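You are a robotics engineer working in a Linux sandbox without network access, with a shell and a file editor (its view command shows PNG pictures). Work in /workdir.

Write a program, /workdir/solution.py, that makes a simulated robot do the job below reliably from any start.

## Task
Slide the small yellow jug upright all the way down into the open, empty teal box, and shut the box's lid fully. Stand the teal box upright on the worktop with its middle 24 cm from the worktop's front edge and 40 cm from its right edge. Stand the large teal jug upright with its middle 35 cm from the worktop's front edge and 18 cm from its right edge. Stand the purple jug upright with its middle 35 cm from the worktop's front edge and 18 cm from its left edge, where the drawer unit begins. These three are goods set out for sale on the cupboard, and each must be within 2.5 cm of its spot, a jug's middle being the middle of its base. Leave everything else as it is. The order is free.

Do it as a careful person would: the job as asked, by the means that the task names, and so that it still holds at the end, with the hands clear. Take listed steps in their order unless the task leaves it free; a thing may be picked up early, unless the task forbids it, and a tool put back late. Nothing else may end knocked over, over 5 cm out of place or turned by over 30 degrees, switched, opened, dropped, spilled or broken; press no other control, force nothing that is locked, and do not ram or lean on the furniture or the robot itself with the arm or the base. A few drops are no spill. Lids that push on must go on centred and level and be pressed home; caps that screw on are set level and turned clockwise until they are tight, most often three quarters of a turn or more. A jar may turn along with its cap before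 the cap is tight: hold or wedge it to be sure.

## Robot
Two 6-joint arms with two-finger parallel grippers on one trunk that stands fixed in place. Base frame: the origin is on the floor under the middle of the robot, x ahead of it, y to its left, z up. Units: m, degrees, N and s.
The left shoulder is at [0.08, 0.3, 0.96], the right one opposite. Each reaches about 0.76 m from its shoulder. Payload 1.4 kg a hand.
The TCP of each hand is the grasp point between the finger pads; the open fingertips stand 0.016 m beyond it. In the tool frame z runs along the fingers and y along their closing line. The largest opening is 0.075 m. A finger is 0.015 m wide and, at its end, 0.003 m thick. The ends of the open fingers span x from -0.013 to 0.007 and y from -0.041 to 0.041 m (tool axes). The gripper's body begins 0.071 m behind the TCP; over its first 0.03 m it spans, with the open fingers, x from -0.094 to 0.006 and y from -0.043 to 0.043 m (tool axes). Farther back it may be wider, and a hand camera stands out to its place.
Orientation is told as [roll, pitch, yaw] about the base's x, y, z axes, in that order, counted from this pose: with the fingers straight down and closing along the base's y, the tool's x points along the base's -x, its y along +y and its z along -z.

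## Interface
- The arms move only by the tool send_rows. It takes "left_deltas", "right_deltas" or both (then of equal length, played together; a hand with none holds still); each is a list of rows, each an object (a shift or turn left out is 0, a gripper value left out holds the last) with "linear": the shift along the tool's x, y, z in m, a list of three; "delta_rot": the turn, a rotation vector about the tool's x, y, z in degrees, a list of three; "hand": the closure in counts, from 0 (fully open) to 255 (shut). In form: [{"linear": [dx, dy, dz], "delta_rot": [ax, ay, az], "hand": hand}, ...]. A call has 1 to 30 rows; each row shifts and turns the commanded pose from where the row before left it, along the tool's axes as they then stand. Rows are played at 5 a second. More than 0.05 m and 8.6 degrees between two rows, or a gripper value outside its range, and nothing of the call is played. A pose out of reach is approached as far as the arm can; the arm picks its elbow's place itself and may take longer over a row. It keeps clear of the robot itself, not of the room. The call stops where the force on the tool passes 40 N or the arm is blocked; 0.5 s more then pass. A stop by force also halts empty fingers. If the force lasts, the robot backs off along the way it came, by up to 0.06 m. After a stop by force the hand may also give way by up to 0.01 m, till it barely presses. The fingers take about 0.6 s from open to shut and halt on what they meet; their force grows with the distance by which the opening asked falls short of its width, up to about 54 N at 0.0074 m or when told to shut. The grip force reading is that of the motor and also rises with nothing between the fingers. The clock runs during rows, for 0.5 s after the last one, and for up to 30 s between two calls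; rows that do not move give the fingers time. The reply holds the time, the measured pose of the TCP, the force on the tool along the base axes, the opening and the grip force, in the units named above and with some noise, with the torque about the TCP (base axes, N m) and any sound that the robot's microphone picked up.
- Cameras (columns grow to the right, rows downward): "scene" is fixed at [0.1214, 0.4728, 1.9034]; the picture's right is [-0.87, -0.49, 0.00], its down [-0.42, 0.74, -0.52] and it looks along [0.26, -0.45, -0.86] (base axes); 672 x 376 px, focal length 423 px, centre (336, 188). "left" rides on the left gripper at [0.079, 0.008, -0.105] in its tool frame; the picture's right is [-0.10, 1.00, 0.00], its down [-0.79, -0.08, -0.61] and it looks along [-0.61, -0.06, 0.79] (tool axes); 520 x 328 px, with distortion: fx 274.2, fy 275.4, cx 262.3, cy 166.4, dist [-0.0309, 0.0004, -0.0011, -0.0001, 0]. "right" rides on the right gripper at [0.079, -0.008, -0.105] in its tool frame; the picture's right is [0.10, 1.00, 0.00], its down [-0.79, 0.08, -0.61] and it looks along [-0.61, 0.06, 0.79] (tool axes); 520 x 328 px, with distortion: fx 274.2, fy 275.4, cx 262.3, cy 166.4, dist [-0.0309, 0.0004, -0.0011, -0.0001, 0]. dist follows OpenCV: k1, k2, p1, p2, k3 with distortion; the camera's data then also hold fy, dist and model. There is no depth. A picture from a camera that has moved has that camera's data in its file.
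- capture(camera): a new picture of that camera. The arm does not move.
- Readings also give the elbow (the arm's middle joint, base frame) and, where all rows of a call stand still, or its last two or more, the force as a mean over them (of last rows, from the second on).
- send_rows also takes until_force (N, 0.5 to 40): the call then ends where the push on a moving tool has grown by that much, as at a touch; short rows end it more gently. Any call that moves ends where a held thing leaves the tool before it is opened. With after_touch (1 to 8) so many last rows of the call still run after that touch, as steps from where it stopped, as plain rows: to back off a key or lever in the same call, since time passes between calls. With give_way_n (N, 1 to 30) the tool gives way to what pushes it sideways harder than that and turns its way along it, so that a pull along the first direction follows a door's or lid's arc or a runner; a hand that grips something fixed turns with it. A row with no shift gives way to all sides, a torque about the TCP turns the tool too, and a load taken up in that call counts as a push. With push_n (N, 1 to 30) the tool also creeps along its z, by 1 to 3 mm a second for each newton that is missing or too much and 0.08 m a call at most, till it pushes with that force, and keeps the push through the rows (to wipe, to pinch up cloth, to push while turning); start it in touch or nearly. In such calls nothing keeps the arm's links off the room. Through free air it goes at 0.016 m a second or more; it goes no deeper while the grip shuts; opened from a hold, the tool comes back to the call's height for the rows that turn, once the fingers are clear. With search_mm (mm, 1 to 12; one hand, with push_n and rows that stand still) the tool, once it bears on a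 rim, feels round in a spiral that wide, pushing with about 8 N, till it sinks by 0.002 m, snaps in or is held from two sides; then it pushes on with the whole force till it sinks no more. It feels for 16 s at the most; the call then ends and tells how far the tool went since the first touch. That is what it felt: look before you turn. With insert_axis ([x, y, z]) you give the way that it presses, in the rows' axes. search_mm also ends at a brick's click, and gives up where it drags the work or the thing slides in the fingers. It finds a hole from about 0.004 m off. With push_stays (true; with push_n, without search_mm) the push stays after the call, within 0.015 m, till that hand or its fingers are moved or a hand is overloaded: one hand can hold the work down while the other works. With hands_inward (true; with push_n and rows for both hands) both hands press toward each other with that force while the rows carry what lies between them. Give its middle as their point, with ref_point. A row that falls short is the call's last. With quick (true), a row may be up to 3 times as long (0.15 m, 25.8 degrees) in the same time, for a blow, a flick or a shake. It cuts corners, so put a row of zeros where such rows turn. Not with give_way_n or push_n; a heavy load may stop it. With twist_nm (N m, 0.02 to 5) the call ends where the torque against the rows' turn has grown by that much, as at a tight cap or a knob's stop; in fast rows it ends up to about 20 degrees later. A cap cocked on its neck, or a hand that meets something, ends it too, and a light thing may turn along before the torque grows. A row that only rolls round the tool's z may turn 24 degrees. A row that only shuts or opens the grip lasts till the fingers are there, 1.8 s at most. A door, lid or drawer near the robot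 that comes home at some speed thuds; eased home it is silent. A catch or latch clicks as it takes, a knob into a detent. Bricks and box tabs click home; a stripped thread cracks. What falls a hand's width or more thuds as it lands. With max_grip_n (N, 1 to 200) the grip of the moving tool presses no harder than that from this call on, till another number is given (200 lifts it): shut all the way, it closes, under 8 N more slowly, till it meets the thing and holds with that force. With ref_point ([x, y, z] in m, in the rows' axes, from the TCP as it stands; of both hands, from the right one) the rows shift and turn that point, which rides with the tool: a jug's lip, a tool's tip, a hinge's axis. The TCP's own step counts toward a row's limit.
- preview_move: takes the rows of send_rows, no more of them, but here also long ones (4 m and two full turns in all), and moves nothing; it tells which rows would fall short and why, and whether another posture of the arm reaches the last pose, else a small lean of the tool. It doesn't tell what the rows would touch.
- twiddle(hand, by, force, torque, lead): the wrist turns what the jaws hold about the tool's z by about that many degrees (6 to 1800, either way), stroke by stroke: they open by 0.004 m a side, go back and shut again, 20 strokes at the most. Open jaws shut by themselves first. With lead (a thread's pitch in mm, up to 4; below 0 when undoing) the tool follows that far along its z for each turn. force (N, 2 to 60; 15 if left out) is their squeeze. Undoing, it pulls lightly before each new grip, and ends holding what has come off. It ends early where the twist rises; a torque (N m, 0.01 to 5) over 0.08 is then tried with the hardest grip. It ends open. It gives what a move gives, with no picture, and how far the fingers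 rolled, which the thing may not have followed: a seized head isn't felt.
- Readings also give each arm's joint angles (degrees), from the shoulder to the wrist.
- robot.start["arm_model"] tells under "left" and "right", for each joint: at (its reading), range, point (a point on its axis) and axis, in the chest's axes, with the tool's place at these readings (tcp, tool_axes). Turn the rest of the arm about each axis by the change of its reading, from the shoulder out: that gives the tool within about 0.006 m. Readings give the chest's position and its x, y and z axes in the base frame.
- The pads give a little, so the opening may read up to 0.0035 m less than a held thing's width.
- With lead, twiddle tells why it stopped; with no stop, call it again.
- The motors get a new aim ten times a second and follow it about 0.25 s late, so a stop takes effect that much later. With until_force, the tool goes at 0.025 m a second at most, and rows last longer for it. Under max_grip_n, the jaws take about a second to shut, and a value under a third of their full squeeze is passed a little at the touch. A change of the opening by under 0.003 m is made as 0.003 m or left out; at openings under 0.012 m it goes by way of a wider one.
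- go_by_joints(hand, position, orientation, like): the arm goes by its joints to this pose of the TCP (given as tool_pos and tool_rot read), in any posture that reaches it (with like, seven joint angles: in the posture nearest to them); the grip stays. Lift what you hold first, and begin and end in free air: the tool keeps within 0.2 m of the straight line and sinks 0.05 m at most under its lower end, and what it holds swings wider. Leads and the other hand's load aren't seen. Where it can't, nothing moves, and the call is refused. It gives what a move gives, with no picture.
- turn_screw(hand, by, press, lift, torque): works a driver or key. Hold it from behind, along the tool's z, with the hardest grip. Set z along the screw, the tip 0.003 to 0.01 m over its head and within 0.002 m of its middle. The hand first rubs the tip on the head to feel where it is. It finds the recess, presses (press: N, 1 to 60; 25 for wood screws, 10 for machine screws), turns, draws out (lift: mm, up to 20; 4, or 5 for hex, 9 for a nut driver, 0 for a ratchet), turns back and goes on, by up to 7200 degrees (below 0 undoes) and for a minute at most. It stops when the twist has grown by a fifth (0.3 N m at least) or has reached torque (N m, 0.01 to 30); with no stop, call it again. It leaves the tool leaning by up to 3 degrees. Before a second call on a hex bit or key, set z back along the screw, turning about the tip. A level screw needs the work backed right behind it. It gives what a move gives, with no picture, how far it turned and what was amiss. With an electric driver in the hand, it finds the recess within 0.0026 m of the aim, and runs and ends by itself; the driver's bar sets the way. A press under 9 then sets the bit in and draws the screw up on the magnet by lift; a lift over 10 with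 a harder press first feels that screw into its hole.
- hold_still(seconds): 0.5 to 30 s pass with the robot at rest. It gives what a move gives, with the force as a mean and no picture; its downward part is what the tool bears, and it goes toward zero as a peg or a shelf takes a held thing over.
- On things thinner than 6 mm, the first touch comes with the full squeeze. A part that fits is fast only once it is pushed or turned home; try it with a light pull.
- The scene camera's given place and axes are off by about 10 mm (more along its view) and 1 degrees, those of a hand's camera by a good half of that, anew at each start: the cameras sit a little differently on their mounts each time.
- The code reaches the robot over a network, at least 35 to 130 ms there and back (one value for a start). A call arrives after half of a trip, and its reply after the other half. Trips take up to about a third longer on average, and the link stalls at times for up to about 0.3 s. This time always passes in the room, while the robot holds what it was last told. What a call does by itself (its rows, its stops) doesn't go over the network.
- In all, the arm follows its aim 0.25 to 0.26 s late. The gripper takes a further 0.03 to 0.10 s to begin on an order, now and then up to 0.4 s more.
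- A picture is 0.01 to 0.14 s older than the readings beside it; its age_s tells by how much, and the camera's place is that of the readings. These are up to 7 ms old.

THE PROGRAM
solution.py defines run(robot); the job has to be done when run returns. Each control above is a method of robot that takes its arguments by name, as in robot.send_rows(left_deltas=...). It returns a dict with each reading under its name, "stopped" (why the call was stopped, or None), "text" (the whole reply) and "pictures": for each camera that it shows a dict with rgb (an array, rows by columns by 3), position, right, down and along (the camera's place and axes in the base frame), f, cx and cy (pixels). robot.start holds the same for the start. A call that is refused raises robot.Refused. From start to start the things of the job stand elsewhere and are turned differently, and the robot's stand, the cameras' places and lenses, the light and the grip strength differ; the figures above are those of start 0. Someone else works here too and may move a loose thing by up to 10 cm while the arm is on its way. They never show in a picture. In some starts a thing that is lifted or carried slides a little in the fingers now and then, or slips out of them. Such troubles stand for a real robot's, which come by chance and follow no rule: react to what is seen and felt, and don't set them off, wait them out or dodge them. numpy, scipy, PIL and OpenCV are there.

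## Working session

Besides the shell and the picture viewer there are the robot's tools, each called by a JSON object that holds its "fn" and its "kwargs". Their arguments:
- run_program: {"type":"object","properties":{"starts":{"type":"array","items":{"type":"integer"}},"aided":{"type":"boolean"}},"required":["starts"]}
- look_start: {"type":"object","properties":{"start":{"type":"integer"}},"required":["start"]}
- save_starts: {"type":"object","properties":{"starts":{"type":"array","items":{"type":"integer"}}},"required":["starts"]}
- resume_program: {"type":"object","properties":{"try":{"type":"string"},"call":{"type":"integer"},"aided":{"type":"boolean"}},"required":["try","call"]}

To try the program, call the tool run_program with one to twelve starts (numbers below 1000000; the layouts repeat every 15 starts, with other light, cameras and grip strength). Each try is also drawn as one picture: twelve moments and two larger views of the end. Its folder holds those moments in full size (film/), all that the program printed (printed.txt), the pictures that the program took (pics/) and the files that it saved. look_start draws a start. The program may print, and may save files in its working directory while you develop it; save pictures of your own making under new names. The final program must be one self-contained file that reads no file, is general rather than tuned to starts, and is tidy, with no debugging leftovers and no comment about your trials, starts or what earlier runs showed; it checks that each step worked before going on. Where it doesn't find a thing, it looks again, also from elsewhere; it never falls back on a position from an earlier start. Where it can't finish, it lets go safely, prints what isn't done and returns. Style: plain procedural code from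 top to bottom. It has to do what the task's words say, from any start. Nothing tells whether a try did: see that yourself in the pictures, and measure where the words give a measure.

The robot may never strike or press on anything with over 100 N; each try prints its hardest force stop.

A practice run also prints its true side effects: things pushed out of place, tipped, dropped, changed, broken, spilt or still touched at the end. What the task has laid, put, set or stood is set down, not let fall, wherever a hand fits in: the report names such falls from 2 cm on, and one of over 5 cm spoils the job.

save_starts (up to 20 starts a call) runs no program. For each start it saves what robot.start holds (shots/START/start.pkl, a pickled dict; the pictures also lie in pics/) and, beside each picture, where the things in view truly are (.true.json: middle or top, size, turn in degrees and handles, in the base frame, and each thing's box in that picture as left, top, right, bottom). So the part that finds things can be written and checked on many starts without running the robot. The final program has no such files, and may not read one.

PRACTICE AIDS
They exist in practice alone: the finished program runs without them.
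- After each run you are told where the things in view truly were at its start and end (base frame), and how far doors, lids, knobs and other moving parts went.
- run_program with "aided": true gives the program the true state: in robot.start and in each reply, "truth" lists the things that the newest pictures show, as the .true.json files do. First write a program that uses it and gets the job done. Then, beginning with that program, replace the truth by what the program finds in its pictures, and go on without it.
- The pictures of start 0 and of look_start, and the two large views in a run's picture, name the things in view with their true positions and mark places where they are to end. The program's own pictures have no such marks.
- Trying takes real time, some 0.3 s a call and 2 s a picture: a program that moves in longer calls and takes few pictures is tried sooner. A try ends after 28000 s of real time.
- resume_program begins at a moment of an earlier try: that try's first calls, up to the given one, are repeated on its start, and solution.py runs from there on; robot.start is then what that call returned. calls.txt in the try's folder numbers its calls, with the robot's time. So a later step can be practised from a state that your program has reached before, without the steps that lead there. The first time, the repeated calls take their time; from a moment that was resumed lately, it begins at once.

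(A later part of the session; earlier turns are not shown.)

```bash
cd /workdir && cat src/b_vision.py
```

```text
# ---------------------------------------------------------------- pictures
def make_view(camera, picture):
    """A picture with its camera and with maps that tell how much each pixel looks like each material."""
    rgb = picture["rgb"].astype(np.float32)
    pixels = rgb[::4, ::4].reshape(-1, 3)
    level = pixels.mean(1)
    grey = pixels[(level >= np.percentile(level, 45)) & (np.ptp(pixels, axis=1) < 0.3 * level)]
    white = np.median(grey, axis=0) if len(grey) > 50 else np.full(3, np.percentile(level, 70), np.float32)
    image = cv2.GaussianBlur(rgb / white, (0, 0), 0.8)
    red, green, blue = image.transpose(2, 0, 1)
    light = image.mean(2)
    a, b = red - (green + blue) / 2, (green - blue) * 0.866
    hue, strength = np.degrees(np.arctan2(b, a)), np.hypot(a, b) / (light + 0.12)

    def hue_near(centre, width):
        return ramp(np.abs(wrap(hue - centre)), width + 12, width)

    maps = {"yellow": hue_near(46, 14) * ramp(strength, 0.3, 0.6),
            "teal": hue_near(182, 18) * ramp(strength, 0.15, 0.4),
            "purple": hue_near(-42, 20) * ramp(strength, 0.12, 0.35),
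            "card": hue_near(40, 16) * ramp(strength, 0.1, 0.2) * ramp(strength, 0.75, 0.55),
            "dark": ramp(light, 0.5, 0.3), "light": light}
    maps["black"] = maps["dark"] * (1 - np.maximum.reduce([maps[k] for k in ("yellow", "teal", "purple", "card")]))
    maps["top"] = 5 * light
    left, _, right = np.linalg.svd(np.array([picture["right"], picture["down"], picture["along"]]).T)
    place, axes = np.array(picture["position"], float), left @ right
    if camera != "scene":
        point, tool = read_pose(camera)
        place, axes = (place - point) @ tool, tool.T @ axes
    return {"camera": camera, "image": image, "maps": maps, "play": np.zeros(6), "mount": (place, axes), "fits": {},
            "joints": {hand: joints_for(hand, *read_pose(hand)) for hand in SIDE},
            "gaps": {hand: finger_gap(hand) for hand in SIDE},
            "focus": np.array([picture["f"], picture.get("fy", picture["f"])]),
            "centre": np.array([picture["cx"], picture["cy"]]) - 0.5, "lens": picture.get("dist", np.zeros(5))}


def hand_in(view, hand, x=None):
    """True pose of a hand when a picture was taken."""
    play = view["play"] if x is None else x[SLOT["play"]]
    q = view["joints"][hand] + np.degrees(play) * (hand == view["camera"])
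    return true_pose(hand, q, (world["x"] if x is None else x)[SLOT[hand]])


def eye_of(view, x=None):
    """True place and axes of a picture's camera."""
    error = (world["x"] if x is None else x)[SLOT[view["camera"]]]
    place, axes = view["mount"]
    if view["camera"] == "scene":
        return place + error[3:], turn(error[:3]) @ axes
    point, tool = hand_in(view, view["camera"], x)
    return point + tool @ (place + error[9:12]), tool @ turn(error[6:9]) @ axes


def project(view, eye, points):
    local = (points - eye[0]) @ eye[1]
    u, v = (np.clip(local[..., i] / np.maximum(local[..., 2], 0.005), -2.5, 2.5) for i in (0, 1))
    k1, k2, p1, p2 = view["lens"][:4]
    r2 = u * u + v * v
    scale = 1 + k1 * r2 + k2 * r2 * r2
    return np.stack([u * scale + 2 * p1 * u * v + p2 * (r2 + 2 * u * u),
                     v * scale + p1 * (r2 + 2 * v * v) + 2 * p2 * u * v], -1) * view["focus"] + view["centre"]


def sample(image, pixels, outside=0.0):
    flat = pixels.astype(np.float32).reshape(-1, pixels.shape[-2], 2)
    parts = [cv2.remap(image, flat[i:i + 30000], None, cv2.INTER_LINEAR, borderValue=outside)
             for i in range(0, len(flat), 30000)]
    return np.concatenate(parts).reshape(pixels.shape[:-1] + image.shape[2:])


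def open_sight(view, eye, name="top"):
    """1 where neither the robot nor a nearer thing hides the named thing, else 0."""
    shapes = []
    for other in world["known"] - {name, "top"}:
        middle = place_of(other)[0]
        if name == "top" or (name in world["known"] and {name, other} != world["packed"] and
                             np.linalg.norm((middle - eye[0])[:2]) < np.linalg.norm((place_of(name)[0] - eye[0])[:2])):
            shapes += [hull @ axes_of(other).T + middle for hull in hulls(other)]
    for hand in SIDE:
        point, axes = hand_in(view, hand)
        shapes += [hull @ axes.T + point for hull in hand_hulls(view["gaps"][hand])]
        if hand != view["camera"]:
            corners = np.vstack([arm_at(hand, view["joints"][hand])[2], point + axes @ [-0.044, 0, -0.11]])
            ball = 0.045 * np.vstack([np.eye(3), -np.eye(3)])
            shapes += [np.vstack([a + ball, b + ball]) for a, b in zip(corners, corners[1:])]
            shapes.append(lattice([0, 0.095], [-0.015, 0.015], [-0.12, -0.09]) @ axes.T + point)
    clear = np.ones(view["image"].shape[:2], np.float32)
    for points in shapes:
        if ((points - eye[0]) @ eye[1][:, 2]).min() > 0.015:
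            cv2.fillConvexPoly(clear, cv2.convexHull(np.round(project(view, eye, points)).astype(np.int32)), 0)
    clear[[0, -1]] = clear[:, [0, -1]] = 0
    return cv2.erode(clear, np.ones((3, 3), np.uint8))


# ---------------------------------------------------------------- finding a thing in a picture
def patches(name, eye):
    """Spots of a thing's coloured surfaces that face an eye given in its frame: (material, points, area of each)."""
    if name != "box":
        height = JUGS[name][1]
        around, z = lattice(np.arcsin(np.linspace(-0.85, 0.85, 7)),
                            np.r_[np.linspace(0.09, 0.79, 11) * height, height - 0.005]).T
        points = direction(heading_of(eye) + np.degrees(around)) * jug_radius(name, z)[:, None] + z[:, None] * UP
        return [(name, points, 1.0)]
    across, along = np.linspace(-0.045, 0.045, 6), np.linspace(-0.065, 0.065, 7)
    lid = lid_axes(world["lid"])
    on_lid = lattice(along, across + 0.051, [0]) @ lid.T + HINGE
    faces = [("teal", on_lid, lid[:, 2], 3.5), ("card", on_lid, -lid[:, 2], 3.5),
             ("teal", np.vstack([lattice(along, [BOX_W], [0.012]),
                                 lattice([-0.062], [BOX_W], np.linspace(0.03, 0.18, 8))]), np.array([0, 1, 0]), 3)]
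    if world["lid"] > 60:
        faces.append(("card", lattice(along, across, [BOX_H]), UP, 3.5))
    for end in (1, -1):
        points = lattice([end * BOX_L], across, np.linspace(0.008, 0.18, 11))
        printed = (np.abs(points[:, 1]) < 0.04) & (np.abs(points[:, 2] - 0.068) < 0.042)
        faces.append(("teal", points[~printed], np.array([end, 0, 0]), 3))
    seen = [(material, points, area * normal @ (eye - points[0]) / np.linalg.norm(eye - points[0]))
            for material, points, normal, area in faces]
    return [face for face in seen if face[2] > 0.1]


def match_scores(view, eye, name, middles, heading, clear):
    """How well the picture's colours fit the thing at each of these places, from -1 to 1."""
    axes = about(2, heading)
    total, weight = np.zeros(len(middles)), 1e-6
    sights = heading_of(eye[0] - middles) // 12
    for sight in np.unique(sights):
        group = sights == sight
        faces = patches(name, (eye[0] - middles[group].mean(0)) @ axes)
        weight = sum(len(points) * area for _, points, area in faces) + 1e-6
        for material, points, area in faces:
            own = view["maps"][material]
            vote = (own - 0.7 * (1 - own) * (1 - view["maps"]["black"])) * clear
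            pixels = project(view, eye, middles[group, None] + points @ axes.T)
            total[group] += area * sample(vote, pixels).sum(1) / weight
    return total


def outline(name, eye):
    """Edges of a thing as seen from an eye given in its frame: points, tangents (mm), outward ways, inner material."""
    edges = []

    def add(points, tangent, outward, material):
        edges.append((points, np.broadcast_to(tangent, points.shape), np.broadcast_to(outward, points.shape),
                      np.full(len(points), material, "U6")))

    x_axis, y_axis, _ = np.eye(3)
    if name == "top":
        along, across = np.arange(0.03, WIDTH - 0.02, 0.02), np.arange(0.02, DEPTH - 0.02, 0.02)
        add(lattice([-0.007], along, [0]), 10 * y_axis, -x_axis, "top")
        add(lattice([DEPTH], along[::2], [0]), 20 * y_axis, x_axis, "top")
        add(lattice(across, [0.002], [0]), 10 * x_axis, -y_axis, "top")
        add(lattice(across, [WIDTH], [0]), 10 * x_axis, y_axis, "top")
    elif name == "box":
        along, across = np.linspace(-0.064, 0.064, 12), np.linspace(-0.044, 0.044, 10)
        for end in (1, -1):
            if end * eye[0] > BOX_L + 0.12 * np.linalg.norm(eye):
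                add(lattice([end * BOX_L], across, [0]), y_axis, -UP, "teal")
                if world["lid"] > 60:
                    add(lattice([end * BOX_L], across, [BOX_H - 0.0014]), y_axis, UP, "teal")
                heights = np.linspace(0.012, 0.178, 12)
                add(lattice([end * BOX_L], [-BOX_W + 0.0015], heights), UP, -y_axis, "teal")
                if eye[1] < BOX_W or end > 0:
                    add(lattice([end * BOX_L], [BOX_W], heights), UP, y_axis, "teal")
        if eye[1] > BOX_W + 0.12 * np.linalg.norm(eye):
            add(lattice(along, [BOX_W], [0]), x_axis, -UP, "teal")
        if world["lid"] > 60 and eye[2] > BOX_H + 0.15 * np.linalg.norm(eye):
            add(lattice(along, [BOX_W - 0.002], [BOX_H]), x_axis, y_axis, "card")
            for end in (1, -1):
                add(lattice([end * (BOX_L - 0.002)], across, [BOX_H]), y_axis, end * x_axis, "card")
        lid = lid_axes(world["lid"])
        facing = lid[:, 2] @ (eye - HINGE) / np.linalg.norm(eye - HINGE)
        if abs(facing) > 0.2:
            for end in (1, -1):
                add(lattice([end * BOX_L], across[::2] + 0.05, [0]) @ lid.T + HINGE, lid[:, 1], end * x_axis,
                    "teal" if facing > 0 else "card")
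            if facing > 0 and eye[1] < -BOX_W:
                add(lattice(along, [0], [0]) + HINGE, x_axis, -lid[:, 1], "teal")
    else:
        radius, height, lid = JUGS[name]
        away, toward = np.hypot(eye[0], eye[1]), heading_of(eye)
        z = np.linspace(0.1, 0.81, 20) * height
        r, slope = jug_radius(name, z), (jug_radius(name, z + 0.003) - jug_radius(name, z - 0.003)) / 0.006
        cosine = (r + slope * (eye[2] - z)) / away
        z, r, slope, cosine = (values[np.abs(cosine) < 0.85] for values in (z, r, slope, cosine))
        for side in (1, -1):
            out = direction(toward + side * np.degrees(np.arccos(cosine)))
            add(out * r[:, None] + z[:, None] * UP, UP + out * slope[:, None], out, name)
            out = direction(toward + side * np.degrees(np.arccos(min(lid / away, 1))))
            add(out * (lid + 0.0003) + np.outer(height - np.array([0.009, 0.005, 0.001]), UP), UP, out, name)
        near = direction(toward + np.linspace(-55, 55, 12))
        rim = -near if eye[2] > height + 0.003 else near
        for out, r, z, way, material in ((near, 0.97 * radius, 0, -1, "dark"),
                                         (near, 0.9 * lid, 0.834 * height, 1, name),
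                                         (near, lid, height - 0.0127, -1, name),
                                         (rim, lid - 0.0005, height + 0.0028, 1, name)):
            add(out * r + z * UP, np.cross(UP, out), way * UP, material)
    return [np.concatenate(column) for column in zip(*edges)] if edges else None


def find_edges(view, eye, edges, middle, axes, reach, clear):
    """For each point of an outline: the edge nearby in the picture, its normal, if it is found, if it is in sight."""
    points, tangents, outward, materials = edges
    points = points @ axes.T + middle
    pixels = project(view, eye, points)
    along = project(view, eye, points + 1e-3 * tangents @ axes.T) - pixels
    normals = along[:, ::-1] * [1, -1] / (np.linalg.norm(along, axis=1, keepdims=True) + 1e-9)
    normals *= np.sign(np.sum(normals * (project(view, eye, points + 1e-3 * outward @ axes.T) - pixels), 1))[:, None]
    steps = np.arange(-reach - 3, reach + 3.1, 0.5)
    probes = pixels[:, None] + steps[:, None] * normals[:, None] + np.linspace(-1, 1, 7)[:, None, None, None] * along[:, None]
    colours = sample(view["image"], probes).mean(0)
    change = np.linalg.norm(colours[:, 7:-5] - colours[:, 5:-7], axis=2)
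    inside = np.zeros(colours.shape[:2])
    for material in set(materials):
        inside[materials == material] = sample(view["maps"][material], probes[:, materials == material]).mean(0)
    free = sample(clear, probes).min(0) * ((points - eye[0]) @ eye[1][:, 2] > 0.03)[:, None]
    hidden = sample(view["maps"]["black"], probes[3])[:, 12:] * (materials != "top")[:, None]
    fits = np.clip(inside[:, 2:-10] - inside[:, 11:-1], 0, 1) * (1 - hidden)
    score = change * fits * free[:, 3:-9] * free[:, 9:-3] * np.exp(-0.5 * (steps[6:-6] / reach) ** 2)
    rows, best = np.arange(len(points)), np.clip(score.argmax(1), 1, score.shape[1] - 2)
    for _ in range(2):
        best += (change[rows, best + 1] > change[rows, best]) * 1 - (change[rows, best - 1] > change[rows, best])
        best = np.clip(best, 1, score.shape[1] - 2)
    before, peak, after = (change[rows, best + k] for k in (-1, 0, 1))
    offset = steps[6:-6][best] + 0.5 * np.clip(0.5 * (before - after) / np.minimum(before - 2 * peak + after, -1e-6), -1, 1)
    return pixels + offset[:, None] * normals, normals, score.max(1) > 0.035, free[:, len(steps) // 2] > 0.5


def fit_pose(view, eye, name, middle, axes, doubt, clear, reaches):
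    """Fit a thing's pose to its edges. doubt: how far each turn and shift may stray. None if it doesn't fit."""
    change = np.zeros(6)
    for reach in reaches:
        now = middle + change[3:], turn(change[:3]) @ axes
        edges = outline(name, (eye[0] - now[0]) @ now[1])
        if edges is None:
            return None
        found, normals, valid, in_sight = find_edges(view, eye, edges, *now, reach, clear)

        def misses(c):
            return np.sum((project(view, eye, edges[0] @ (turn(c[:3]) @ axes).T + middle + c[3:]) - found) * normals, 1)

        for _ in range(3):
            miss = misses(change)
            slopes = np.stack([misses(change + d) - miss for d in 1e-5 * np.eye(6)], 1) / 1e-5
            weights = valid / ((reach / 4) ** 2 + miss ** 2)
            normal = slopes.T @ (slopes * weights[:, None]) + np.diag(doubt ** -2.0)
            change = change - np.linalg.solve(normal, slopes.T @ (weights * miss) + change / doubt ** 2)
    pixel = np.linalg.norm(middle + 0.1 * UP - eye[0]) / view["focus"][0]
    good = valid & (np.abs(misses(change)) < max(1.2, 0.0012 / pixel))
    if good.sum() < (10 if name == "top" else max(22, 0.42 * in_sight.sum())):
        return None
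    return {"middle": middle + change[3:], "axes": turn(change[:3]) @ axes, "points": edges[0][good],
            "found": found[good], "normals": normals[good], "noise": 4.0 if name == "top" else max(1.2, 0.002 / pixel),
            "strong": good.sum() >= max(40, 0.6 * in_sight.sum()), "share": good.sum() / max(in_sight.sum(), 1)}


def camera_doubt(view):
    """How uncertain the direction of a picture's camera still is, in radians."""
    x = world["x"].copy()
    x[SLOT["play"]] = 0
    axes, used = eye_of(view, x)[1], np.arange(len(x))[SLOT[view["camera"]]]
    slopes = np.stack([turn_vector(eye_of(view, x + 1e-4 * np.eye(len(x))[i])[1] @ axes.T) for i in used], 1) / 1e-4
    return np.sqrt(np.trace(slopes @ world["cover"][np.ix_(used, used)] @ slopes.T)) + 0.006


def locate(view, name, shaky):
    """Fit a thing in a picture: where it is thought to be, and, if it stands, wherever its colours show nearby."""
    eye, (middle, heading) = eye_of(view), place_of(name)
    clear = open_sight(view, eye, name)
    if name == "top":
        first = int(np.clip(2 * shaky * view["focus"][0], 4, 12))
        return fit_pose(view, eye, name, middle, axes_of(name), np.array([0.003] * 3 + [0.006, 0.006, 0.003]), clear,
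                        (first, 4, 3))
    away = np.linalg.norm(middle + 0.1 * UP - eye[0])
    first = int(np.clip(0.014 * view["focus"][0] / away, 5, 24))
    lean = 0.1 if name in world["held"] else shaky
    doubt = np.array([lean, lean, 0.25 if name == "box" else 1e-4, 0.02, 0.02, shaky * away + 0.002 + 0.05 * lean])
    guesses = [(middle, axes_of(name) @ about(2, 0 if name == "box" else -heading))]
    if name not in world["held"]:
        span = np.arange(-0.13, 0.131, 0.01)
        middles = middle + lattice(span, span, np.linspace(-1.2, 1.2, 5) * shaky * away if shaky * away > 0.012 else [0])
        turns = np.array([0, -14, 14, -28, 28] if name == "box" else [0])
        scores = np.array([match_scores(view, eye, name, middles, (heading + t) * (name == "box"), clear)
                           - 0.2 * np.linalg.norm(middles - middle, axis=1) - 0.001 * abs(t) for t in turns])
        row, column = np.unravel_index(scores.argmax(), scores.shape)
        if scores[row, column] < 0.1:
            return None
        guesses.append((middles[column], about(2, (heading + turns[row]) * (name == "box"))))
    fits = [fit_pose(view, eye, name, *guess, doubt, clear, (first, int(0.6 * first) + 1, 4, 3, 3)) for guess in guesses]
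    return max((fit for fit in fits if fit), key=lambda fit: len(fit["points"]) * fit["share"], default=None)


# ---------------------------------------------------------------- the estimate
def loosened(cover, name, doubt):
    """The covariance with all that is known of one thing forgotten."""
    cover = cover.copy()
    cover[SLOT[name], :] = cover[:, SLOT[name]] = 0
    cover[SLOT[name], SLOT[name]] = np.diag(np.square(doubt))
    return cover


def set_place(name, middle, heading, doubt=0.01):
    """Note that a thing now stands about here."""
    world["x"][SLOT[name]] = middle[0], middle[1], TOP, 0, 0, np.radians(heading)
    world["cover"] = loosened(world["cover"], name, np.minimum(DOUBTS[name], [doubt] * 5 + [10 * doubt]))
    world["known"].add(name)


def linearised(misses, names, x):
    miss = misses(x)
    slopes = np.zeros((len(miss), len(x)))
    for i in np.concatenate([np.arange(len(x))[SLOT[name]] for name in names]):
        slopes[:, i] = (misses(x + 1e-5 * np.eye(len(x))[i]) - miss) / 1e-5
    return miss - slopes @ x, slopes


def explained(model, x0, cover):
    """The estimate that best explains a linearised measurement, its covariance, and how badly it does."""
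    miss, slopes = model
    known = np.linalg.inv(cover)
    normal = slopes.T @ slopes + known
    x = x0 - np.linalg.solve(normal, slopes.T @ (miss + slopes @ x0))
    return x, np.linalg.inv(normal), np.sum((miss + slopes @ x) ** 2) + (x - x0) @ known @ (x - x0)


def learn(view, fits):
    """Improve the estimate by the things fitted in a picture. Returns those that agree with the rest."""
    def edge_misses(x, eye, name):
        fit, state = fits[name], x[SLOT[name]]
        axes = turn([*state[3:5], 0]) if name in JUGS else axes_of(name, x)
        pixels = project(view, eye, fit["points"] @ axes.T + state[:3])
        return np.sum((pixels - fit["found"]) * fit["normals"], 1) / fit["noise"]

    def misses(x):
        eye = eye_of(view, x)
        return np.concatenate([edge_misses(x, eye, name) for name in fits])

    x0, cover = world["x"].copy(), loosened(world["cover"], "play", PLAY)
    x0[SLOT["play"]] = 0
    for name in THINGS:
        cover[SLOT[name], SLOT[name]] += np.diag([0.0004, 0.0004, 0, 0, 0, 0.004]) ** 2
    while fits:
        names, loose, x = [view["camera"], "play", *fits], cover, x0
        movable = [name for name in fits if name != "top" and name not in world["held"]]
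        for name in movable:
            loose = loosened(loose, name, ANYWHERE)
        for _ in range(3):
            model = linearised(misses, names, x)
            x = explained(model, x0, loose)[0]
        errors = {name: np.sqrt(np.mean(edge_misses(x, eye_of(view, x), name) ** 2)) for name in fits}
        worst = max(errors, key=errors.get)
        if errors[worst] > 1.0 or (x - x0) @ np.linalg.solve(loose, x - x0) > 60:
            del fits[worst]
            continue
        x, spread, cost = explained(model, x0, cover)
        gains = {name: cost - explained(model, x0, loosened(cover, name, ANYWHERE))[2] for name in movable}
        moved = max(gains, key=gains.get, default=None)
        if moved and gains[moved] > 25:
            if fits[moved]["strong"]:
                cover = loosened(cover, moved, ANYWHERE)
            else:
                del fits[moved]
            continue
        world["x"], world["cover"], _ = explained(linearised(misses, names, x), x0, cover)
        view["play"] = world["x"][SLOT["play"]].copy()
        break
    return fits


def take(camera):
    return make_view(camera, world["robot"].capture(camera=camera)["pictures"][camera])


def study(view, names=THINGS + ("top",)):
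    """Find things in a picture and learn from them."""
    shaky = camera_doubt(view)
    fits = {name: locate(view, name, shaky) for name in names if name in world["known"]}
    view["fits"] = learn(view, {name: fit for name, fit in fits.items() if fit})
    return view


def spot_things(views):
    """First places of the things not yet known, by their colours in all these pictures together."""
    xs, ys = np.arange(0.28, 1.0, 0.0125), np.arange(-0.7, 0.55, 0.0125)
    middles = lattice(xs, ys, [TOP])
    for name in THINGS:
        if name in world["known"]:
            continue
        total = 0
        for view in views:
            eye = eye_of(view)
            clear = open_sight(view, eye, name)
            if name == "box" and "teal" in world["known"]:
                clear = np.minimum(clear, open_sight(view, eye))
            score = match_scores(view, eye, name, middles, 0, clear).reshape(len(xs), len(ys))
            size = 3 if view["camera"] == "scene" else 7
            total = total + cv2.dilate(score, np.ones((size, size), np.uint8)) + 0.2 * score
        for other in world["known"] - {"top"}:
            total[np.linalg.norm(middles - place_of(other)[0], axis=1).reshape(total.shape) < 0.08] = 0
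        if total.max() > 0.45:
            set_place(name, middles[total.argmax()], 0 if name == "box" else 180, 0.04)


def learn_fingers(hand, views):
    """The open fingers are what stays dark in all pictures of a hand; their tips tell how its camera sits."""
    light = np.max([view["maps"]["light"] for view in views], axis=0)
    view, tips, found = views[-1], np.array([[0.0055, -0.0395, 0.016], [0.0055, 0.0395, 0.016]]), []
    labels = cv2.connectedComponents(cv2.morphologyEx((light < 0.58).astype(np.uint8), cv2.MORPH_OPEN, np.ones((3, 3))))[1]
    fingers = np.isin(labels, [k for k in np.unique(labels[-1]) if k and np.sum(labels == k) > 4000])

    def tip_pixels(x):
        point, axes = hand_in(view, hand, x)
        return project(view, eye_of(view, x), point + tips @ axes.T)

    for u, v in np.round(tip_pixels(world["x"])).astype(int):
        rows, columns = np.nonzero(fingers[v - 45:v + 45, u - 45:u + 45])
        if len(rows) == 0 or rows.min() == 0:
            return False
        found.append([columns[rows <= rows.min() + 2].mean() + u - 45, rows.min() - 0.5 + v - 45])
    x = world["x"]
    for _ in range(3):
        x, cover, cost = explained(linearised(lambda x: (tip_pixels(x) - found).ravel() / 0.7, [hand], x),
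                                   world["x"], world["cover"])
    if cost < 30:
        world["x"], world["cover"] = x, cover
    return cost < 30


def find_handle(name, views):
    """Turn the estimate of a jug's handle to where the pictures show it; returns how clearly they do."""
    headings = np.arange(-180, 180, 3.0)
    middle, line = place_of(name)[0], handle_line(name)[1:]
    points = middle + line @ np.swapaxes(about(2, headings), 1, 2)
    total = np.zeros(len(headings))
    for view in views:
        eye = eye_of(view)
        clear = open_sight(view, eye, name)
        body = np.zeros_like(clear)
        hull = project(view, eye, hulls(name)[0] + middle)
        cv2.fillConvexPoly(body, cv2.convexHull(np.round(hull).astype(np.int32)), 1)
        pixels = project(view, eye, points)
        beside = 0.011 * np.cross(UP, (middle - eye[0]) / np.linalg.norm((middle - eye[0])[:2]))
        light = view["maps"]["light"]
        flanks = np.minimum(*(sample(light, project(view, eye, points + side * beside)) for side in (1, -1)))
        darker = ramp(1 - sample(light, pixels) / (flanks + 1e-3), 0.05, 0.35)
        coloured = sample(view["maps"][name], pixels)
        in_front = np.sum((points - middle)[..., :2] * (eye[0] - points)[..., :2], -1) > 0
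        vote = np.where(sample(body, pixels) > 0.5, in_front * (1.5 * darker - 0.5),
                        np.maximum(coloured, darker) * 1.6 - 1 + sample(view["maps"]["black"], pixels) * (1 - darker))
        total += np.mean(vote * sample(clear, pixels), 1) * (0.6 if view["camera"] == "scene" else 1)
    total = total + 0.5 * (np.roll(total, 1) + np.roll(total, -1))
    best = headings[total.argmax()]
    world["x"][SLOT[name]][5] = np.radians(best)
    return total.max() - total[np.abs(wrap(headings - best)) > 35].max()


def spot_worktop(views):
    """First place of the worktop: round the things, where its bright top gives way to something darker."""
    xs, ys = np.arange(0.15, 1.15, 0.002), np.arange(-0.8, 0.7, 0.002)
    points = lattice(xs, ys, [TOP]).reshape(len(xs), len(ys), 3)
    places = np.array([place_of(name)[0] for name in world["known"] - {"top"}])
    maps = []
    for view in views:
        eye = eye_of(view)
        pixels = project(view, eye, points)
        usable = open_sight(view, eye) * (1 - np.maximum.reduce([view["maps"][name] for name in JUGS]))
        maps.append((np.log(sample(view["maps"]["light"], pixels) + 0.15),
                     (sample(usable, pixels) > 0.9) & ((points - eye[0]) @ eye[1][:, 2] > 0.03)))

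    def near_edge(axis, values, size, band):
        """Where, along an axis, the brightness rises and then, one size on, falls."""
        total, count = 0, 0
        for light, usable in maps:
            light, usable = (m[:, band] if axis == 0 else m[band].T for m in (light, usable))
            both = np.roll(usable, 3, 0) & np.roll(usable, -3, 0)
            rise = sum(np.roll(light, -k, 0) - np.roll(light, k, 0) for k in (1, 2, 3)) / 3
            total, count = total + np.sum(np.clip(rise, -0.3, 0.3) * both, 1), count + both.sum(1)
        rise = cv2.GaussianBlur((total / (count + 30))[None], (0, 0), 1.5)[0]
        possible = (values < places[:, axis].min() - 0.02) & (values + size > places[:, axis].max() + 0.02)
        return values[np.argmax(np.where(possible, rise - np.interp(values + size, values, rise), -9))]

    front = near_edge(0, xs, DEPTH + 0.007, (ys > places[:, 1].min()) & (ys < places[:, 1].max())) + 0.007
    right = near_edge(1, ys, WIDTH - 0.002, (xs > front + 0.02) & (xs < front + DEPTH - 0.02)) - 0.002
    set_place("top", (front, right), 0, 0.012)


def begin(robot):
    start = robot.start
    chest = np.array(start["chest position"])
    world.update(robot=robot, reading=start, x=np.zeros(ENDS[-1]), known=set(), held={}, packed=set(), lid=LID_OPEN,
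                 cover=np.diag(np.concatenate(list(DOUBTS.values())) ** 2),
                 shoulder={hand: chest + start["arm_model"][hand]["point"][0] * np.array([1, 1, 0]) for hand in SIDE})
    world["command"] = {hand: read_pose(hand) for hand in SIDE}
```

```bash
cd /workdir && cat src/c_motion.py src/d_look.py src/z_dev.py exp/common.py exp/e4.py
```

```text
# ---------------------------------------------------------------- planning
# A pose is (x, y, z, heading, tilt) of the TCP as it truly is; a path is a list of poses joined by straight lines.
POSE_SCALE = np.array([1, 1, 1, 0.003, 0.003])     # a degree counts as so many metres


def pose_of(point, heading, tilt):
    return np.array([*point, heading, tilt], float)


def pose_now(hand):
    point, axes = hand_pose(hand)
    heading = heading_of(np.cross(axes[:, 1], UP))
    return pose_of(point, heading, np.degrees(np.arctan2(axes[:, 2] @ direction(heading), -axes[2, 2])))


def shifted(pose, up=0.0, ahead=0.0, along=0.0):
    """A pose moved up, ahead (level) and along the fingers."""
    return pose + np.r_[up * UP + ahead * direction(pose[3]) + along * tool_axes(*pose[3:])[:, 2], 0, 0]


def arm_balls(hand, q, gap):
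    """Balls (centres, radii) that fill the fingers (the first eight), the gripper, its camera and the forearm."""
    finger = np.array([[0, 0.002, 0.01, 0.008], [-0.002, 0.004, -0.012, 0.01], [-0.008, 0.008, -0.035, 0.014],
                       [-0.014, 0.012, -0.06, 0.02]]) + [0, gap / 2, 0, 0]
    balls = np.vstack([finger, finger * [1, -1, 1, 1],
                       [[-0.022, 0.028, -0.095, 0.03], [-0.022, -0.028, -0.095, 0.03], [-0.06, 0, -0.1, 0.042],
                        [-0.044, 0, -0.16, 0.045], [0.04, 0, -0.105, 0.014], [0.079, 0, -0.105, 0.02]]])
    point, axes, corners = arm_at(hand, q + np.degrees(world["x"][SLOT[hand]][:6]))
    forearm = corners[..., 1:2, :] + np.array([[0.4], [0.7], [1.0]]) * (corners[..., 2:3, :] - corners[..., 1:2, :])
    centres = np.concatenate([point[..., None, :] + balls[:, :3] @ np.swapaxes(axes, -1, -2), forearm], -2)
    return centres + world["x"][SLOT[hand]][12:15], np.r_[balls[:, 3], 0.04, 0.04, 0.045]


def thing_balls(name):
    """Balls (centres, radii) that fill a thing, in its own frame."""
    if name == "box":
        walls = np.vstack([lattice([-0.058, 0.058], [-0.037, 0.037], [0.02, 0.1, 0.175]),
                           lattice([0], [-0.033, 0.033], [0.02, 0.1, 0.175]),
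                           lattice([-0.058, 0.058], [0], [0.02, 0.1, 0.175])])
        lid = lattice([-0.062, 0, 0.062], [0.045, 0.092], [-0.002]) @ lid_axes(world["lid"]).T + HINGE
        return np.vstack([walls, lid]), np.r_[[0.021] * len(walls), [0.016] * len(lid)]
    z = JUGS[name][1] * np.array([0.06, 0.3, 0.6, 0.88])
    return (np.vstack([np.outer(z, UP), handle_line(name, 5)[1:]]),
            np.r_[np.maximum(jug_radius(name, z), JUGS[name][2]) + 0.003, [0.008] * 4])


def leeway(hand, poses, touching=None, gap=None):
    """For each pose: the least distance of the arm and its load from everything else, and the joints' room."""
    axes = tool_axes(poses[..., 3], poses[..., 4])
    q, room = joints_to_read(hand, poses[..., :3], axes)
    centres, radii = arm_balls(hand, q, finger_gap(hand) if gap is None else gap)
    front = place_of("top")[0][0] if "top" in world["known"] else 0.3
    gaps = np.minimum.reduce([np.hypot(np.maximum(centres[..., 2] - TOP, 0), np.maximum(front - 0.02 - centres[..., 0], 0)),
                              front + DEPTH - centres[..., 0],
                              np.hypot(centres[..., 0] + 0.02, centres[..., 1]) - 0.09]) - radii
    load = [name for name, (holder, _, _) in world["held"].items() if holder == hand]
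    for name in load:
        (_, offset, turned), (points, sizes) = world["held"][name], thing_balls(name)
        points = poses[..., None, :3] + (offset + points @ turned.T) @ np.swapaxes(axes, -1, -2)
        centres, radii = np.concatenate([centres, points], -2), np.r_[radii, sizes]
        gaps = np.concatenate([gaps, np.ones(points.shape[:-1])], -1)
    for name in world["known"] - {"top", *load} - (world["packed"] if world["packed"] & {*load, touching} else set()) | (
            {touching} & world["known"]):
        distance = distance_to(name, centres) - radii
        if name == touching:
            distance[..., :8] = 1
        gaps = np.minimum(gaps, distance)
    other = OTHER[hand]
    for centre, radius in zip(*(part[[2, 6, 8, 9, 11, 13, 15, 16]] for part in
                                arm_balls(other, joints_for(other, *read_pose(other)), finger_gap(other)))):
        gaps = np.minimum(gaps, np.linalg.norm(centres - centre, axis=-1) - radii - radius - 0.025)
    return gaps.min(-1), room


def route(hand, goal, level=False):
    """The shortest path to a pose that keeps well clear of everything; a level path stays over the worktop."""
    start = pose_now(hand)
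    ends, _ = leeway(hand, np.array([start, goal]))
    least = min(0.006, ends.min() - 0.003)
    spread = np.random.default_rng(0).random((3000, 5))
    if level:
        front, right, _ = place_of("top")[0]
        nodes = [front + 0.03, right + 0.06, goal[2], -80, goal[4]] + spread * [0.33, WIDTH - 0.12, 0, 160, 0]
        for name, (holder, offset, _) in world["held"].items():
            nodes[:, :2] -= (tool_axes(nodes[:, 3], nodes[:, 4]) @ offset)[:, :2] * (holder == hand)
    else:
        nodes = [0.18, SIDE[hand] * 0.2 - 0.42, 0.98, -80, 10] + spread * [0.5, 0.84, 0.32, 160, 65]
        near = np.where(spread[:, :1] < 0.5, start, goal) + (spread[::-1] - [0.7, 0.5, 0.2, 0.5, 0.3]) * [0.2, 0.16, 0.16, 40, 30]
        nodes[::3] = near[::3]
    steps = np.linspace(0, 1, 17)[:, None]

    def costs(origin, targets):
        gaps, room = leeway(hand, origin + steps * (targets - origin)[:, None])
        length = np.linalg.norm((targets - origin) * POSE_SCALE, axis=1)
        tight = np.mean(ramp(gaps, 0.03, 0) ** 2, axis=1)
        blocked = (gaps.min(1) < least) | (room[:, 2:].min(1) < 0.5)
        return np.where(blocked, np.inf, 0.04 + length * (1 + 8 * tight)), tight

    cost, tight = costs(start, goal[None])
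    if cost[0] < np.inf and tight[0] < 0.05 + 0.3 * ramp(ends.min(), 0.03, 0) ** 2:
        return [goal]
    gaps, room = leeway(hand, nodes)
    nodes = np.vstack([start, goal, nodes[(gaps > 0.012) & (room > 2)][:220]])
    remaining = 1.4 * np.linalg.norm((nodes - goal) * POSE_SCALE, axis=1)
    best, parent, waiting = np.r_[0, np.full(len(nodes) - 1, np.inf)], {}, np.ones(len(nodes), bool)
    while True:
        ranks = np.where(waiting, best + remaining, np.inf)
        node = ranks.argmin()
        if ranks[node] == np.inf:
            return None
        if node == 1:
            break
        waiting[node] = False
        for target, cost in zip(np.nonzero(waiting)[0], best[node] + costs(nodes[node], nodes[waiting])[0]):
            if cost < best[target]:
                best[target], parent[target] = cost, node
    path = [1]
    while parent[path[0]]:
        path.insert(0, parent[path[0]])
    return list(nodes[path])


# ---------------------------------------------------------------- moving
def follow_loads():
    """Move the estimate of each held thing along with its hand."""
    for name, (hand, offset, turned) in world["held"].items():
        point, axes = hand_pose(hand)
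        lean = np.cross(UP, axes @ turned[:, 2])
        world["x"][SLOT[name]] = *(point + axes @ offset), *lean[:2], np.radians(heading_of(axes @ turned[:, 0]))
        world["cover"] = loosened(world["cover"], name, [0.005, 0.005, 0.004, 0.04, 0.04, 0.04])


def note_hold(hand, name):
    """Note how a thing sits in a hand."""
    point, axes = hand_pose(hand)
    world["held"][name] = hand, (place_of(name)[0] - point) @ axes, axes.T @ axes_of(name)


def play(hand, rows, **options):
    """Send rows and keep track of the commanded pose; tells whether they all ran."""
    for first in range(0, len(rows), 30):
        world["reading"] = world["robot"].send_rows(**{hand + "_deltas": rows[first:first + 30]}, **options)
        follow_loads()
        if world["reading"]["stopped"] or any("out of reach" in key for key in world["reading"]):
            world["command"][hand] = read_pose(hand)
            return False
    point, axes = world["command"][hand]
    for row in rows:
        point, axes = point + axes @ row.get("linear", [0, 0, 0]), axes @ turn(np.radians(row.get("delta_rot", [0, 0, 0])))
    world["command"][hand] = point, axes
    return True


def command_poses(hand, points, axes_list, **options):
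    """Take the commanded pose through these poses, a row each where the step allows it."""
    rows, (point, axes) = [], world["command"][hand]
    for target, target_axes in zip(points, axes_list):
        shift, spin = target - point, turn_vector(axes.T @ target_axes)
        parts = int(max(np.linalg.norm(shift) / 0.045, np.linalg.norm(spin) / 0.14)) + 1
        for _ in range(parts):
            rows.append({"linear": (shift @ axes / parts).tolist(), "delta_rot": np.degrees(spin / parts).tolist()})
            axes = axes @ turn(spin / parts)
        point = target
    return play(hand, rows, **options)


def strain(hand):
    """How far each joint's command lies ahead of its reading (degrees): the soft joints trail under load."""
    return joints_for(hand, *world["command"][hand]) - joints_for(hand, *read_pose(hand))


def drive(hand, path, speed=0.15, ahead=None, **options):
    """Take a hand along a path, starting and ending gently, with the command so far ahead as to make up for the
    joints' present strain; tells whether nothing stopped it."""
    path = np.array([pose_now(hand), *path])
    marks = np.r_[0, np.cumsum(np.linalg.norm(np.diff(path, axis=0) * POSE_SCALE, axis=1) + 1e-6)]
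    count = int(np.ceil(marks[-1] / (0.2 * speed)))
    weights = np.minimum(1, np.minimum(np.arange(count + 2) + 1, count + 2 - np.arange(count + 2)) / 3) if count > 1 else [1]
    shares = np.cumsum(weights) / np.sum(weights)
    poses = np.stack([np.interp(shares * marks[-1], marks, column) for column in path.T], 1)
    q = joints_to_read(hand, poses[:, :3], tool_axes(poses[:, 3], poses[:, 4]))[0]
    q = q + np.clip(strain(hand) if ahead is None else ahead, -4, 4)
    return command_poses(hand, *arm_at(hand, np.clip(q, JOINTS_LOW, JOINTS_HIGH))[:2], **options)


def relax(hand):
    """Bring the command back to where the hand is, so that it presses on nothing."""
    command_poses(hand, *([part] for part in read_pose(hand)))


def settle(hand, goal, within=0.0015):
    """Make up for the soft joints, in free air, till the hand is at its goal."""
    for _ in range(3):
        if np.linalg.norm((pose_now(hand) - goal) * POSE_SCALE * [1, 1, 1, 0.3, 0.3]) < within or not drive(hand, [goal]):
            break


def go(hand, goal, speed=0.17, level=False, within=0.004):
    """Take a hand to a pose by a clear path."""
    path = route(hand, goal, level)
    if path is None:
        raise Trouble(f"there is no clear way for the {hand} hand")
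    if not drive(hand, path, speed) and np.linalg.norm(pose_now(hand)[:3] - goal[:3]) > 0.015:
        raise Trouble(f"the {hand} hand was stopped on its way")
    settle(hand, goal, within)


def set_fingers(hand, gap, force=200):
    """Open the fingers to this gap, or shut them (0) with at most this force; returns the gap they end at."""
    row = {"hand": int(round(255 * (1 - gap / 0.075)))}
    play(hand, [row] * (3 if gap else 6), max_grip_n=force)
    return finger_gap(hand)
# ---------------------------------------------------------------- looking round
def home(hand):
    return np.array([0.25, 0.3 * SIDE[hand], 1.12, 0, 35])


def look(camera, names=THINGS + ("top",)):
    return study(take(camera), names)


def survey():
    """Find the things and the worktop, and learn how the cameras and arms are off."""
    views = {hand: [] for hand in SIDE}
    for hand, side in SIDE.items():
        views[hand].append(make_view(hand, world["robot"].start["pictures"][hand]))
    for hand, side in SIDE.items():
        drive(hand, [np.array([0.24, 0.3 * side, 1.0, 0, 12]), np.array([0.24, 0.2 * side, 1.08, -30 * side, 27])], 0.2)
        views[hand].append(take(hand))
        drive(hand, [np.array([0.26, 0.17 * side, 1.15, -25 * side, 42])], 0.2)
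        views[hand].append(take(hand))
        drive(hand, [home(hand)], 0.2)
        views[hand].append(take(hand))
        if not learn_fingers(hand, views[hand]):
            print(f"The {hand} fingertips were not made out.")
    views = [take("scene"), *(views[hand][k] for k in (3, 2, 1) for hand in SIDE)]
    spot_things(views)
    for view in views:
        study(view)
    spot_worktop(views)
    for view in views:
        study(view, ["top"])
    for name in JUGS:
        find_handle(name, views)
    return views
# ---- DEV ONLY
import pickle as _pk, time as _time, traceback as _tb
np.set_printoptions(precision=4,suppress=True,linewidth=250)
_log=[];_txt=open('log.txt','w')
def note(*a):
    _txt.write(' '.join(str(v) for v in a)+'\n');_txt.flush()
_N={'small vacuum jug':'yellow','medium vacuum jug':'purple','large vacuum jug':'teal','small jug box':'box'}
def _truth(tr):
    out={};d={o['name']:o for o in tr}
    for k,n in _N.items():
        if k in d:
            o=d[k];y=o['yaw'];c=np.array(o['centre'])
            if n!='box': c=c-0.0165*direction(y)
            else: y=wrap(y+180)
            out[n]=(np.array([c[0],c[1],o['foot_top_z'][0]]),y,o['tilt'])
    for k,n in (('small jug lid','ylid'),('medium jug lid','plid'),('large jug lid','tlid')):
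        if k in d: out[n]=(np.array(d[k]['centre']),d[k]['yaw'],d[k]['tilt'])
    if 'small jug box lid' in d: out['lid']=d['small jug box lid']['now']
    return out
def est(): return ' '.join(f"{n[:2]}({place_of(n)[0][0]:.3f},{place_of(n)[0][1]:.3f},{place_of(n)[0][2]:.3f},{place_of(n)[1]:.0f})" for n in THINGS+('top',) if n in world['known'])
def tru(): return ' '.join(f"lid={v}" if n=='lid' else f"{n[:2]}({v[0][0]:.3f},{v[0][1]:.3f},{v[0][2]:.3f},{v[1]:.0f},t{v[2]})" for n,v in world.get('truth',{}).items())
class _Spy:
    def __init__(s,r): s.r=r;s.start=r.start
    def capture(s,camera):
        r=s.r.capture(camera=camera)
        if 'truth' in r: world['truth']=_truth(r['truth'])
        snap={k:(v.copy() if hasattr(v,'copy') else v) for k,v in world.items() if k not in('robot','reading','views')}
        _log.append((camera,r,{k:v for k,v in world['reading'].items() if k not in('pictures','text')},snap));s.n=getattr(s,'n',0)+1
        return r
    def send_rows(s,**k):
        r=s.r.send_rows(**k);s.n=getattr(s,'n',0)+1;world['reading']=r
        for h in SIDE:
            if h+'_deltas' in k:
                extra=[(a+': '+str(b))[:70] for a,b in r.items() if ' ' in a and 'joint angles' not in a and 'chest' not in a and 'joints allow' not in a and not a.startswith(OTHER[h]) and 'mean force' not in a and 'stopped in' not in a]+[str(r[a]) for a in r if a.startswith('sound') or a.startswith('hear')];P=pose_now(h)
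                note(f"  #{s.n} t{r['time']:.0f} {h[0]}{len(k[h+'_deltas'])} ({P[0]:.3f},{P[1]:.3f},{P[2]:.3f},{P[3]:.1f},{P[4]:.1f}) F"+','.join(f'{v:.0f}' for v in r.get(h+'_mean force',r[h+'_contact_force'])),f"g{r[h+'_finger_gap']*1000:.1f}/{r[h+'_gripper_force']:.0f}",(r['stopped'] or '')[:75],*extra)
        return r
    def __getattr__(s,a):
        if a=='n': raise AttributeError
        s.n=getattr(s,'n',0)+1
        return getattr(s.r,a)
_play=play
def play(hand,rows,**o):
    r=_play(hand,rows,**o)
    _txt.seek(_txt.tell()-1);note(' S'+','.join(f'{v:.1f}' for v in strain(hand)));return r
_study=study;_shown={}
def study(view,*a):
    v=_study(view,*a);out=[]
    for n in THINGS:
        if n in world['known']:
            p,h=place_of(n)
            if n not in _shown or np.linalg.norm(p-_shown[n][0])>0.004 or abs(wrap(h-_shown[n][1]))>4:
                _shown[n]=(p,h);out.append(f"{n[:2]}({p[0]:.3f},{p[1]:.3f},{p[2]:.3f},{h:.0f},t{np.degrees(np.arccos(axes_of(n)[2,2])):.0f})")
    for n,t in world.get('truth',{}).items():
        k=f"lid={t}" if n=='lid' else f"{n[:2]}({t[0][0]:.3f},{t[0][1]:.3f},{t[0][2]:.3f},{wrap(t[1]):.0f},t{t[2]})"
        if _shown.get('T'+n)!=k and n not in('plid','tlid'): _shown['T'+n]=k;out.append('T:'+k)
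    note('LOOK',len(_log)-1,v['camera'][0],' '.join(f"{k[:2]}{len(f['points'])}/{f['share']*100:.0f}" for k,f in v['fits'].items()),'|',*out)
    return v
_run=run
def run(robot):
    t=_time.time()
    try: _run(_Spy(robot))
    except Exception: note(_tb.format_exc());print(_tb.format_exc()[-600:])
    finally:
        _pk.dump(_log,open('log.pkl','wb'));note('real',_time.time()-t)
def jug_pose(name,out,z,tilt,off=0):
    middle,heading=place_of(name)
    return pose_of(middle+out*direction(heading+off)+z*UP,wrap(heading+off+180),tilt)
def tr(name,cam='scene'):
    r=world['robot'].capture(camera=cam);t=world['truth'].get(name)
    note('   TRUE',name,*(t or []),world['truth'].get('lid'));return t
def lid_pose(heading,tilt,z=0.147,back=0.0):
    return shifted(pose_of(place_of('yellow')[0]+z*UP,heading,tilt),along=-back)
def box_pose(x,y,z,tilt,turn_=0):
    m,h=place_of('box');return pose_of(m+about(2,h)@[x,y,z],h+turn_,tilt)
def let_go(hand,gap=0.075,back=0.045):
    relax(hand);set_fingers(hand,gap)
    for n in list(world['held']):
        del world['held'][n];set_place(n,*place_of(n),0.004)
    drive(hand,[shifted(pose_now(hand),along=-back,up=0.005)],0.08)
def grab_yellow(heading,tilt,**k):
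    hand='right'
    go(hand,shifted(lid_pose(heading,tilt,**k),along=-0.05));v=look(hand);find_handle('yellow',[v,look('scene')])
    g=lid_pose(heading,tilt,**k);settle(hand,shifted(g,along=-0.05));drive(hand,[g],0.05);settle(hand,g)
    set_fingers(hand,0);note_hold(hand,'yellow');tr('yellow');return g
def slide_teal():
    hand,name='right','teal'
    go(hand,jug_pose(name,0.13,0.17,55));v=look(hand);find_handle(name,[v])
    g=jug_pose(name,0.078,0.095,55)
    go(hand,shifted(g,along=-0.035));drive(hand,[g],0.05);settle(hand,g)
    set_fingers(hand,0);note_hold(hand,name)
    drive(hand,[g+np.array([0.2,0.0,-0.002,8,0]),g+np.array([0.225,0.12,-0.002,8,0])],0.07);let_go(hand);look(hand)
def jug_pose(name,out,z,tilt,off=0):
    middle,heading=place_of(name)
    return pose_of(middle+out*direction(heading+off)+z*UP,wrap(heading+off+180),tilt)
def tr(name,cam='scene'):
    r=world['robot'].capture(camera=cam);t=world['truth'].get(name)
    note('   TRUE',name,*(t or []),world['truth'].get('lid'));return t
def lid_pose(heading,tilt,z=0.147,back=0.0):
    return shifted(pose_of(place_of('yellow')[0]+z*UP,heading,tilt),along=-back)
def box_pose(x,y,z,tilt,turn_=0):
    m,h=place_of('box');return pose_of(m+about(2,h)@[x,y,z],h+turn_,tilt)
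def let_go(hand,gap=0.075,back=0.045):
    relax(hand);set_fingers(hand,gap)
    for n in list(world['held']):
        del world['held'][n];set_place(n,*place_of(n),0.004)
    drive(hand,[shifted(pose_now(hand),along=-back,up=0.005)],0.08)
def grab_yellow(heading,tilt,**k):
    hand='right'
    go(hand,shifted(lid_pose(heading,tilt,**k),along=-0.05));v=look(hand);find_handle('yellow',[v,look('scene')])
    g=lid_pose(heading,tilt,**k);settle(hand,shifted(g,along=-0.05));drive(hand,[g],0.05);settle(hand,g)
    set_fingers(hand,0);note_hold(hand,'yellow');tr('yellow');return g
def slide_teal():
    hand,name='right','teal'
    go(hand,jug_pose(name,0.13,0.17,55));v=look(hand);find_handle(name,[v])
    g=jug_pose(name,0.078,0.095,55)
    go(hand,shifted(g,along=-0.035));drive(hand,[g],0.05);settle(hand,g)
    set_fingers(hand,0);note_hold(hand,name)
    drive(hand,[g+np.array([0.2,0.0,-0.002,8,0]),g+np.array([0.225,0.12,-0.002,8,0])],0.07);let_go(hand);look(hand)
def run(robot):
    begin(robot);survey();slide_teal()
    hand='right'
    g=grab_yellow(20,42)
    up=shifted(g,up=0.012);drive(hand,[up],0.04);settle(hand,up,0.003);tr('yellow');look(hand)
    e=pose_of([0.45,-0.38,up[2]],55,42);drive(hand,[e],0.1);tr('yellow')
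    drive(hand,[shifted(e,up=-0.014)],0.03,ahead=0);let_go(hand);tr('yellow')
    g=grab_yellow(-50,35)
    up=shifted(g,up=0.012);drive(hand,[up],0.04);settle(hand,up,0.003);tr('yellow')
    e=up.copy();e[3]+=wrap(180-place_of('yellow')[1]);drive(hand,[e],0.12);tr('yellow')
    drive(hand,[shifted(e,up=-0.014)],0.03,ahead=0);let_go(hand);tr('yellow')
    go(hand,np.array([0.24,-0.44,1.1,-15,35]))
    hand='left'
    set_fingers(hand,0.04)
    go(hand,shifted(box_pose(-0.015,0.052,0.178,60),along=-0.05,up=0.01));look(hand)
    g=box_pose(-0.015,0.052,0.178,60);drive(hand,[g],0.05);settle(hand,g);look(hand)
    set_fingers(hand,0);note_hold(hand,'box');tr('box')
    up=shifted(g,up=0.008);drive(hand,[up],0.04);settle(hand,up,0.003);tr('box')
    e=pose_of([0.445,-0.13,up[2]],0,60);drive(hand,[e],0.1);settle(hand,e,0.003);tr('box')
    drive(hand,[shifted(e,up=-0.009)],0.03);let_go(hand,0.04);tr('box');set_fingers(hand,0.075)
    go(hand,np.array([0.33,0.0,1.15,-50,48]));look(hand);look('scene')
    hand='right'
    g=grab_yellow(0,57,back=0.004)
    up=shifted(g,up=0.012);drive(hand,[up],0.04);settle(hand,up,0.003);look(hand)
    e=box_pose(0.0165-0.003,0,0.147+0.002+0.205,57)
    drive(hand,[pose_of([0.45,-0.37,e[2]+0.01],0,60)],0.1);look('left');look('scene')
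    drive(hand,[e],0.08);settle(hand,e);look('left');look('scene');look(hand)
    for k in range(2):
        want=place_of('box')[0]+about(2,place_of('box')[1])@[0.0165,0,0.2]
        e=pose_now(hand);e[:3]+=want-place_of('yellow')[0];e[4]+=np.degrees(np.arcsin(axes_of('yellow')[0,2]));settle(hand,e);look('left');look('scene')
    for dz in (0.03,0.08,0.13,0.16,0.175,0.19,0.2):
        drive(hand,[shifted(e,up=-dz)],0.04);tr('yellow');note(world['truth']['box'])
    look('left');look(hand);drive(hand,[shifted(e,up=-0.2)],0.03,ahead=0);relax(hand);tr('yellow')
    set_fingers(hand,0.072);world['held'].clear();tr('yellow');drive(hand,[shifted(pose_now(hand),up=0.07,ahead=-0.02)],0.05);tr('yellow');tr('box')
```

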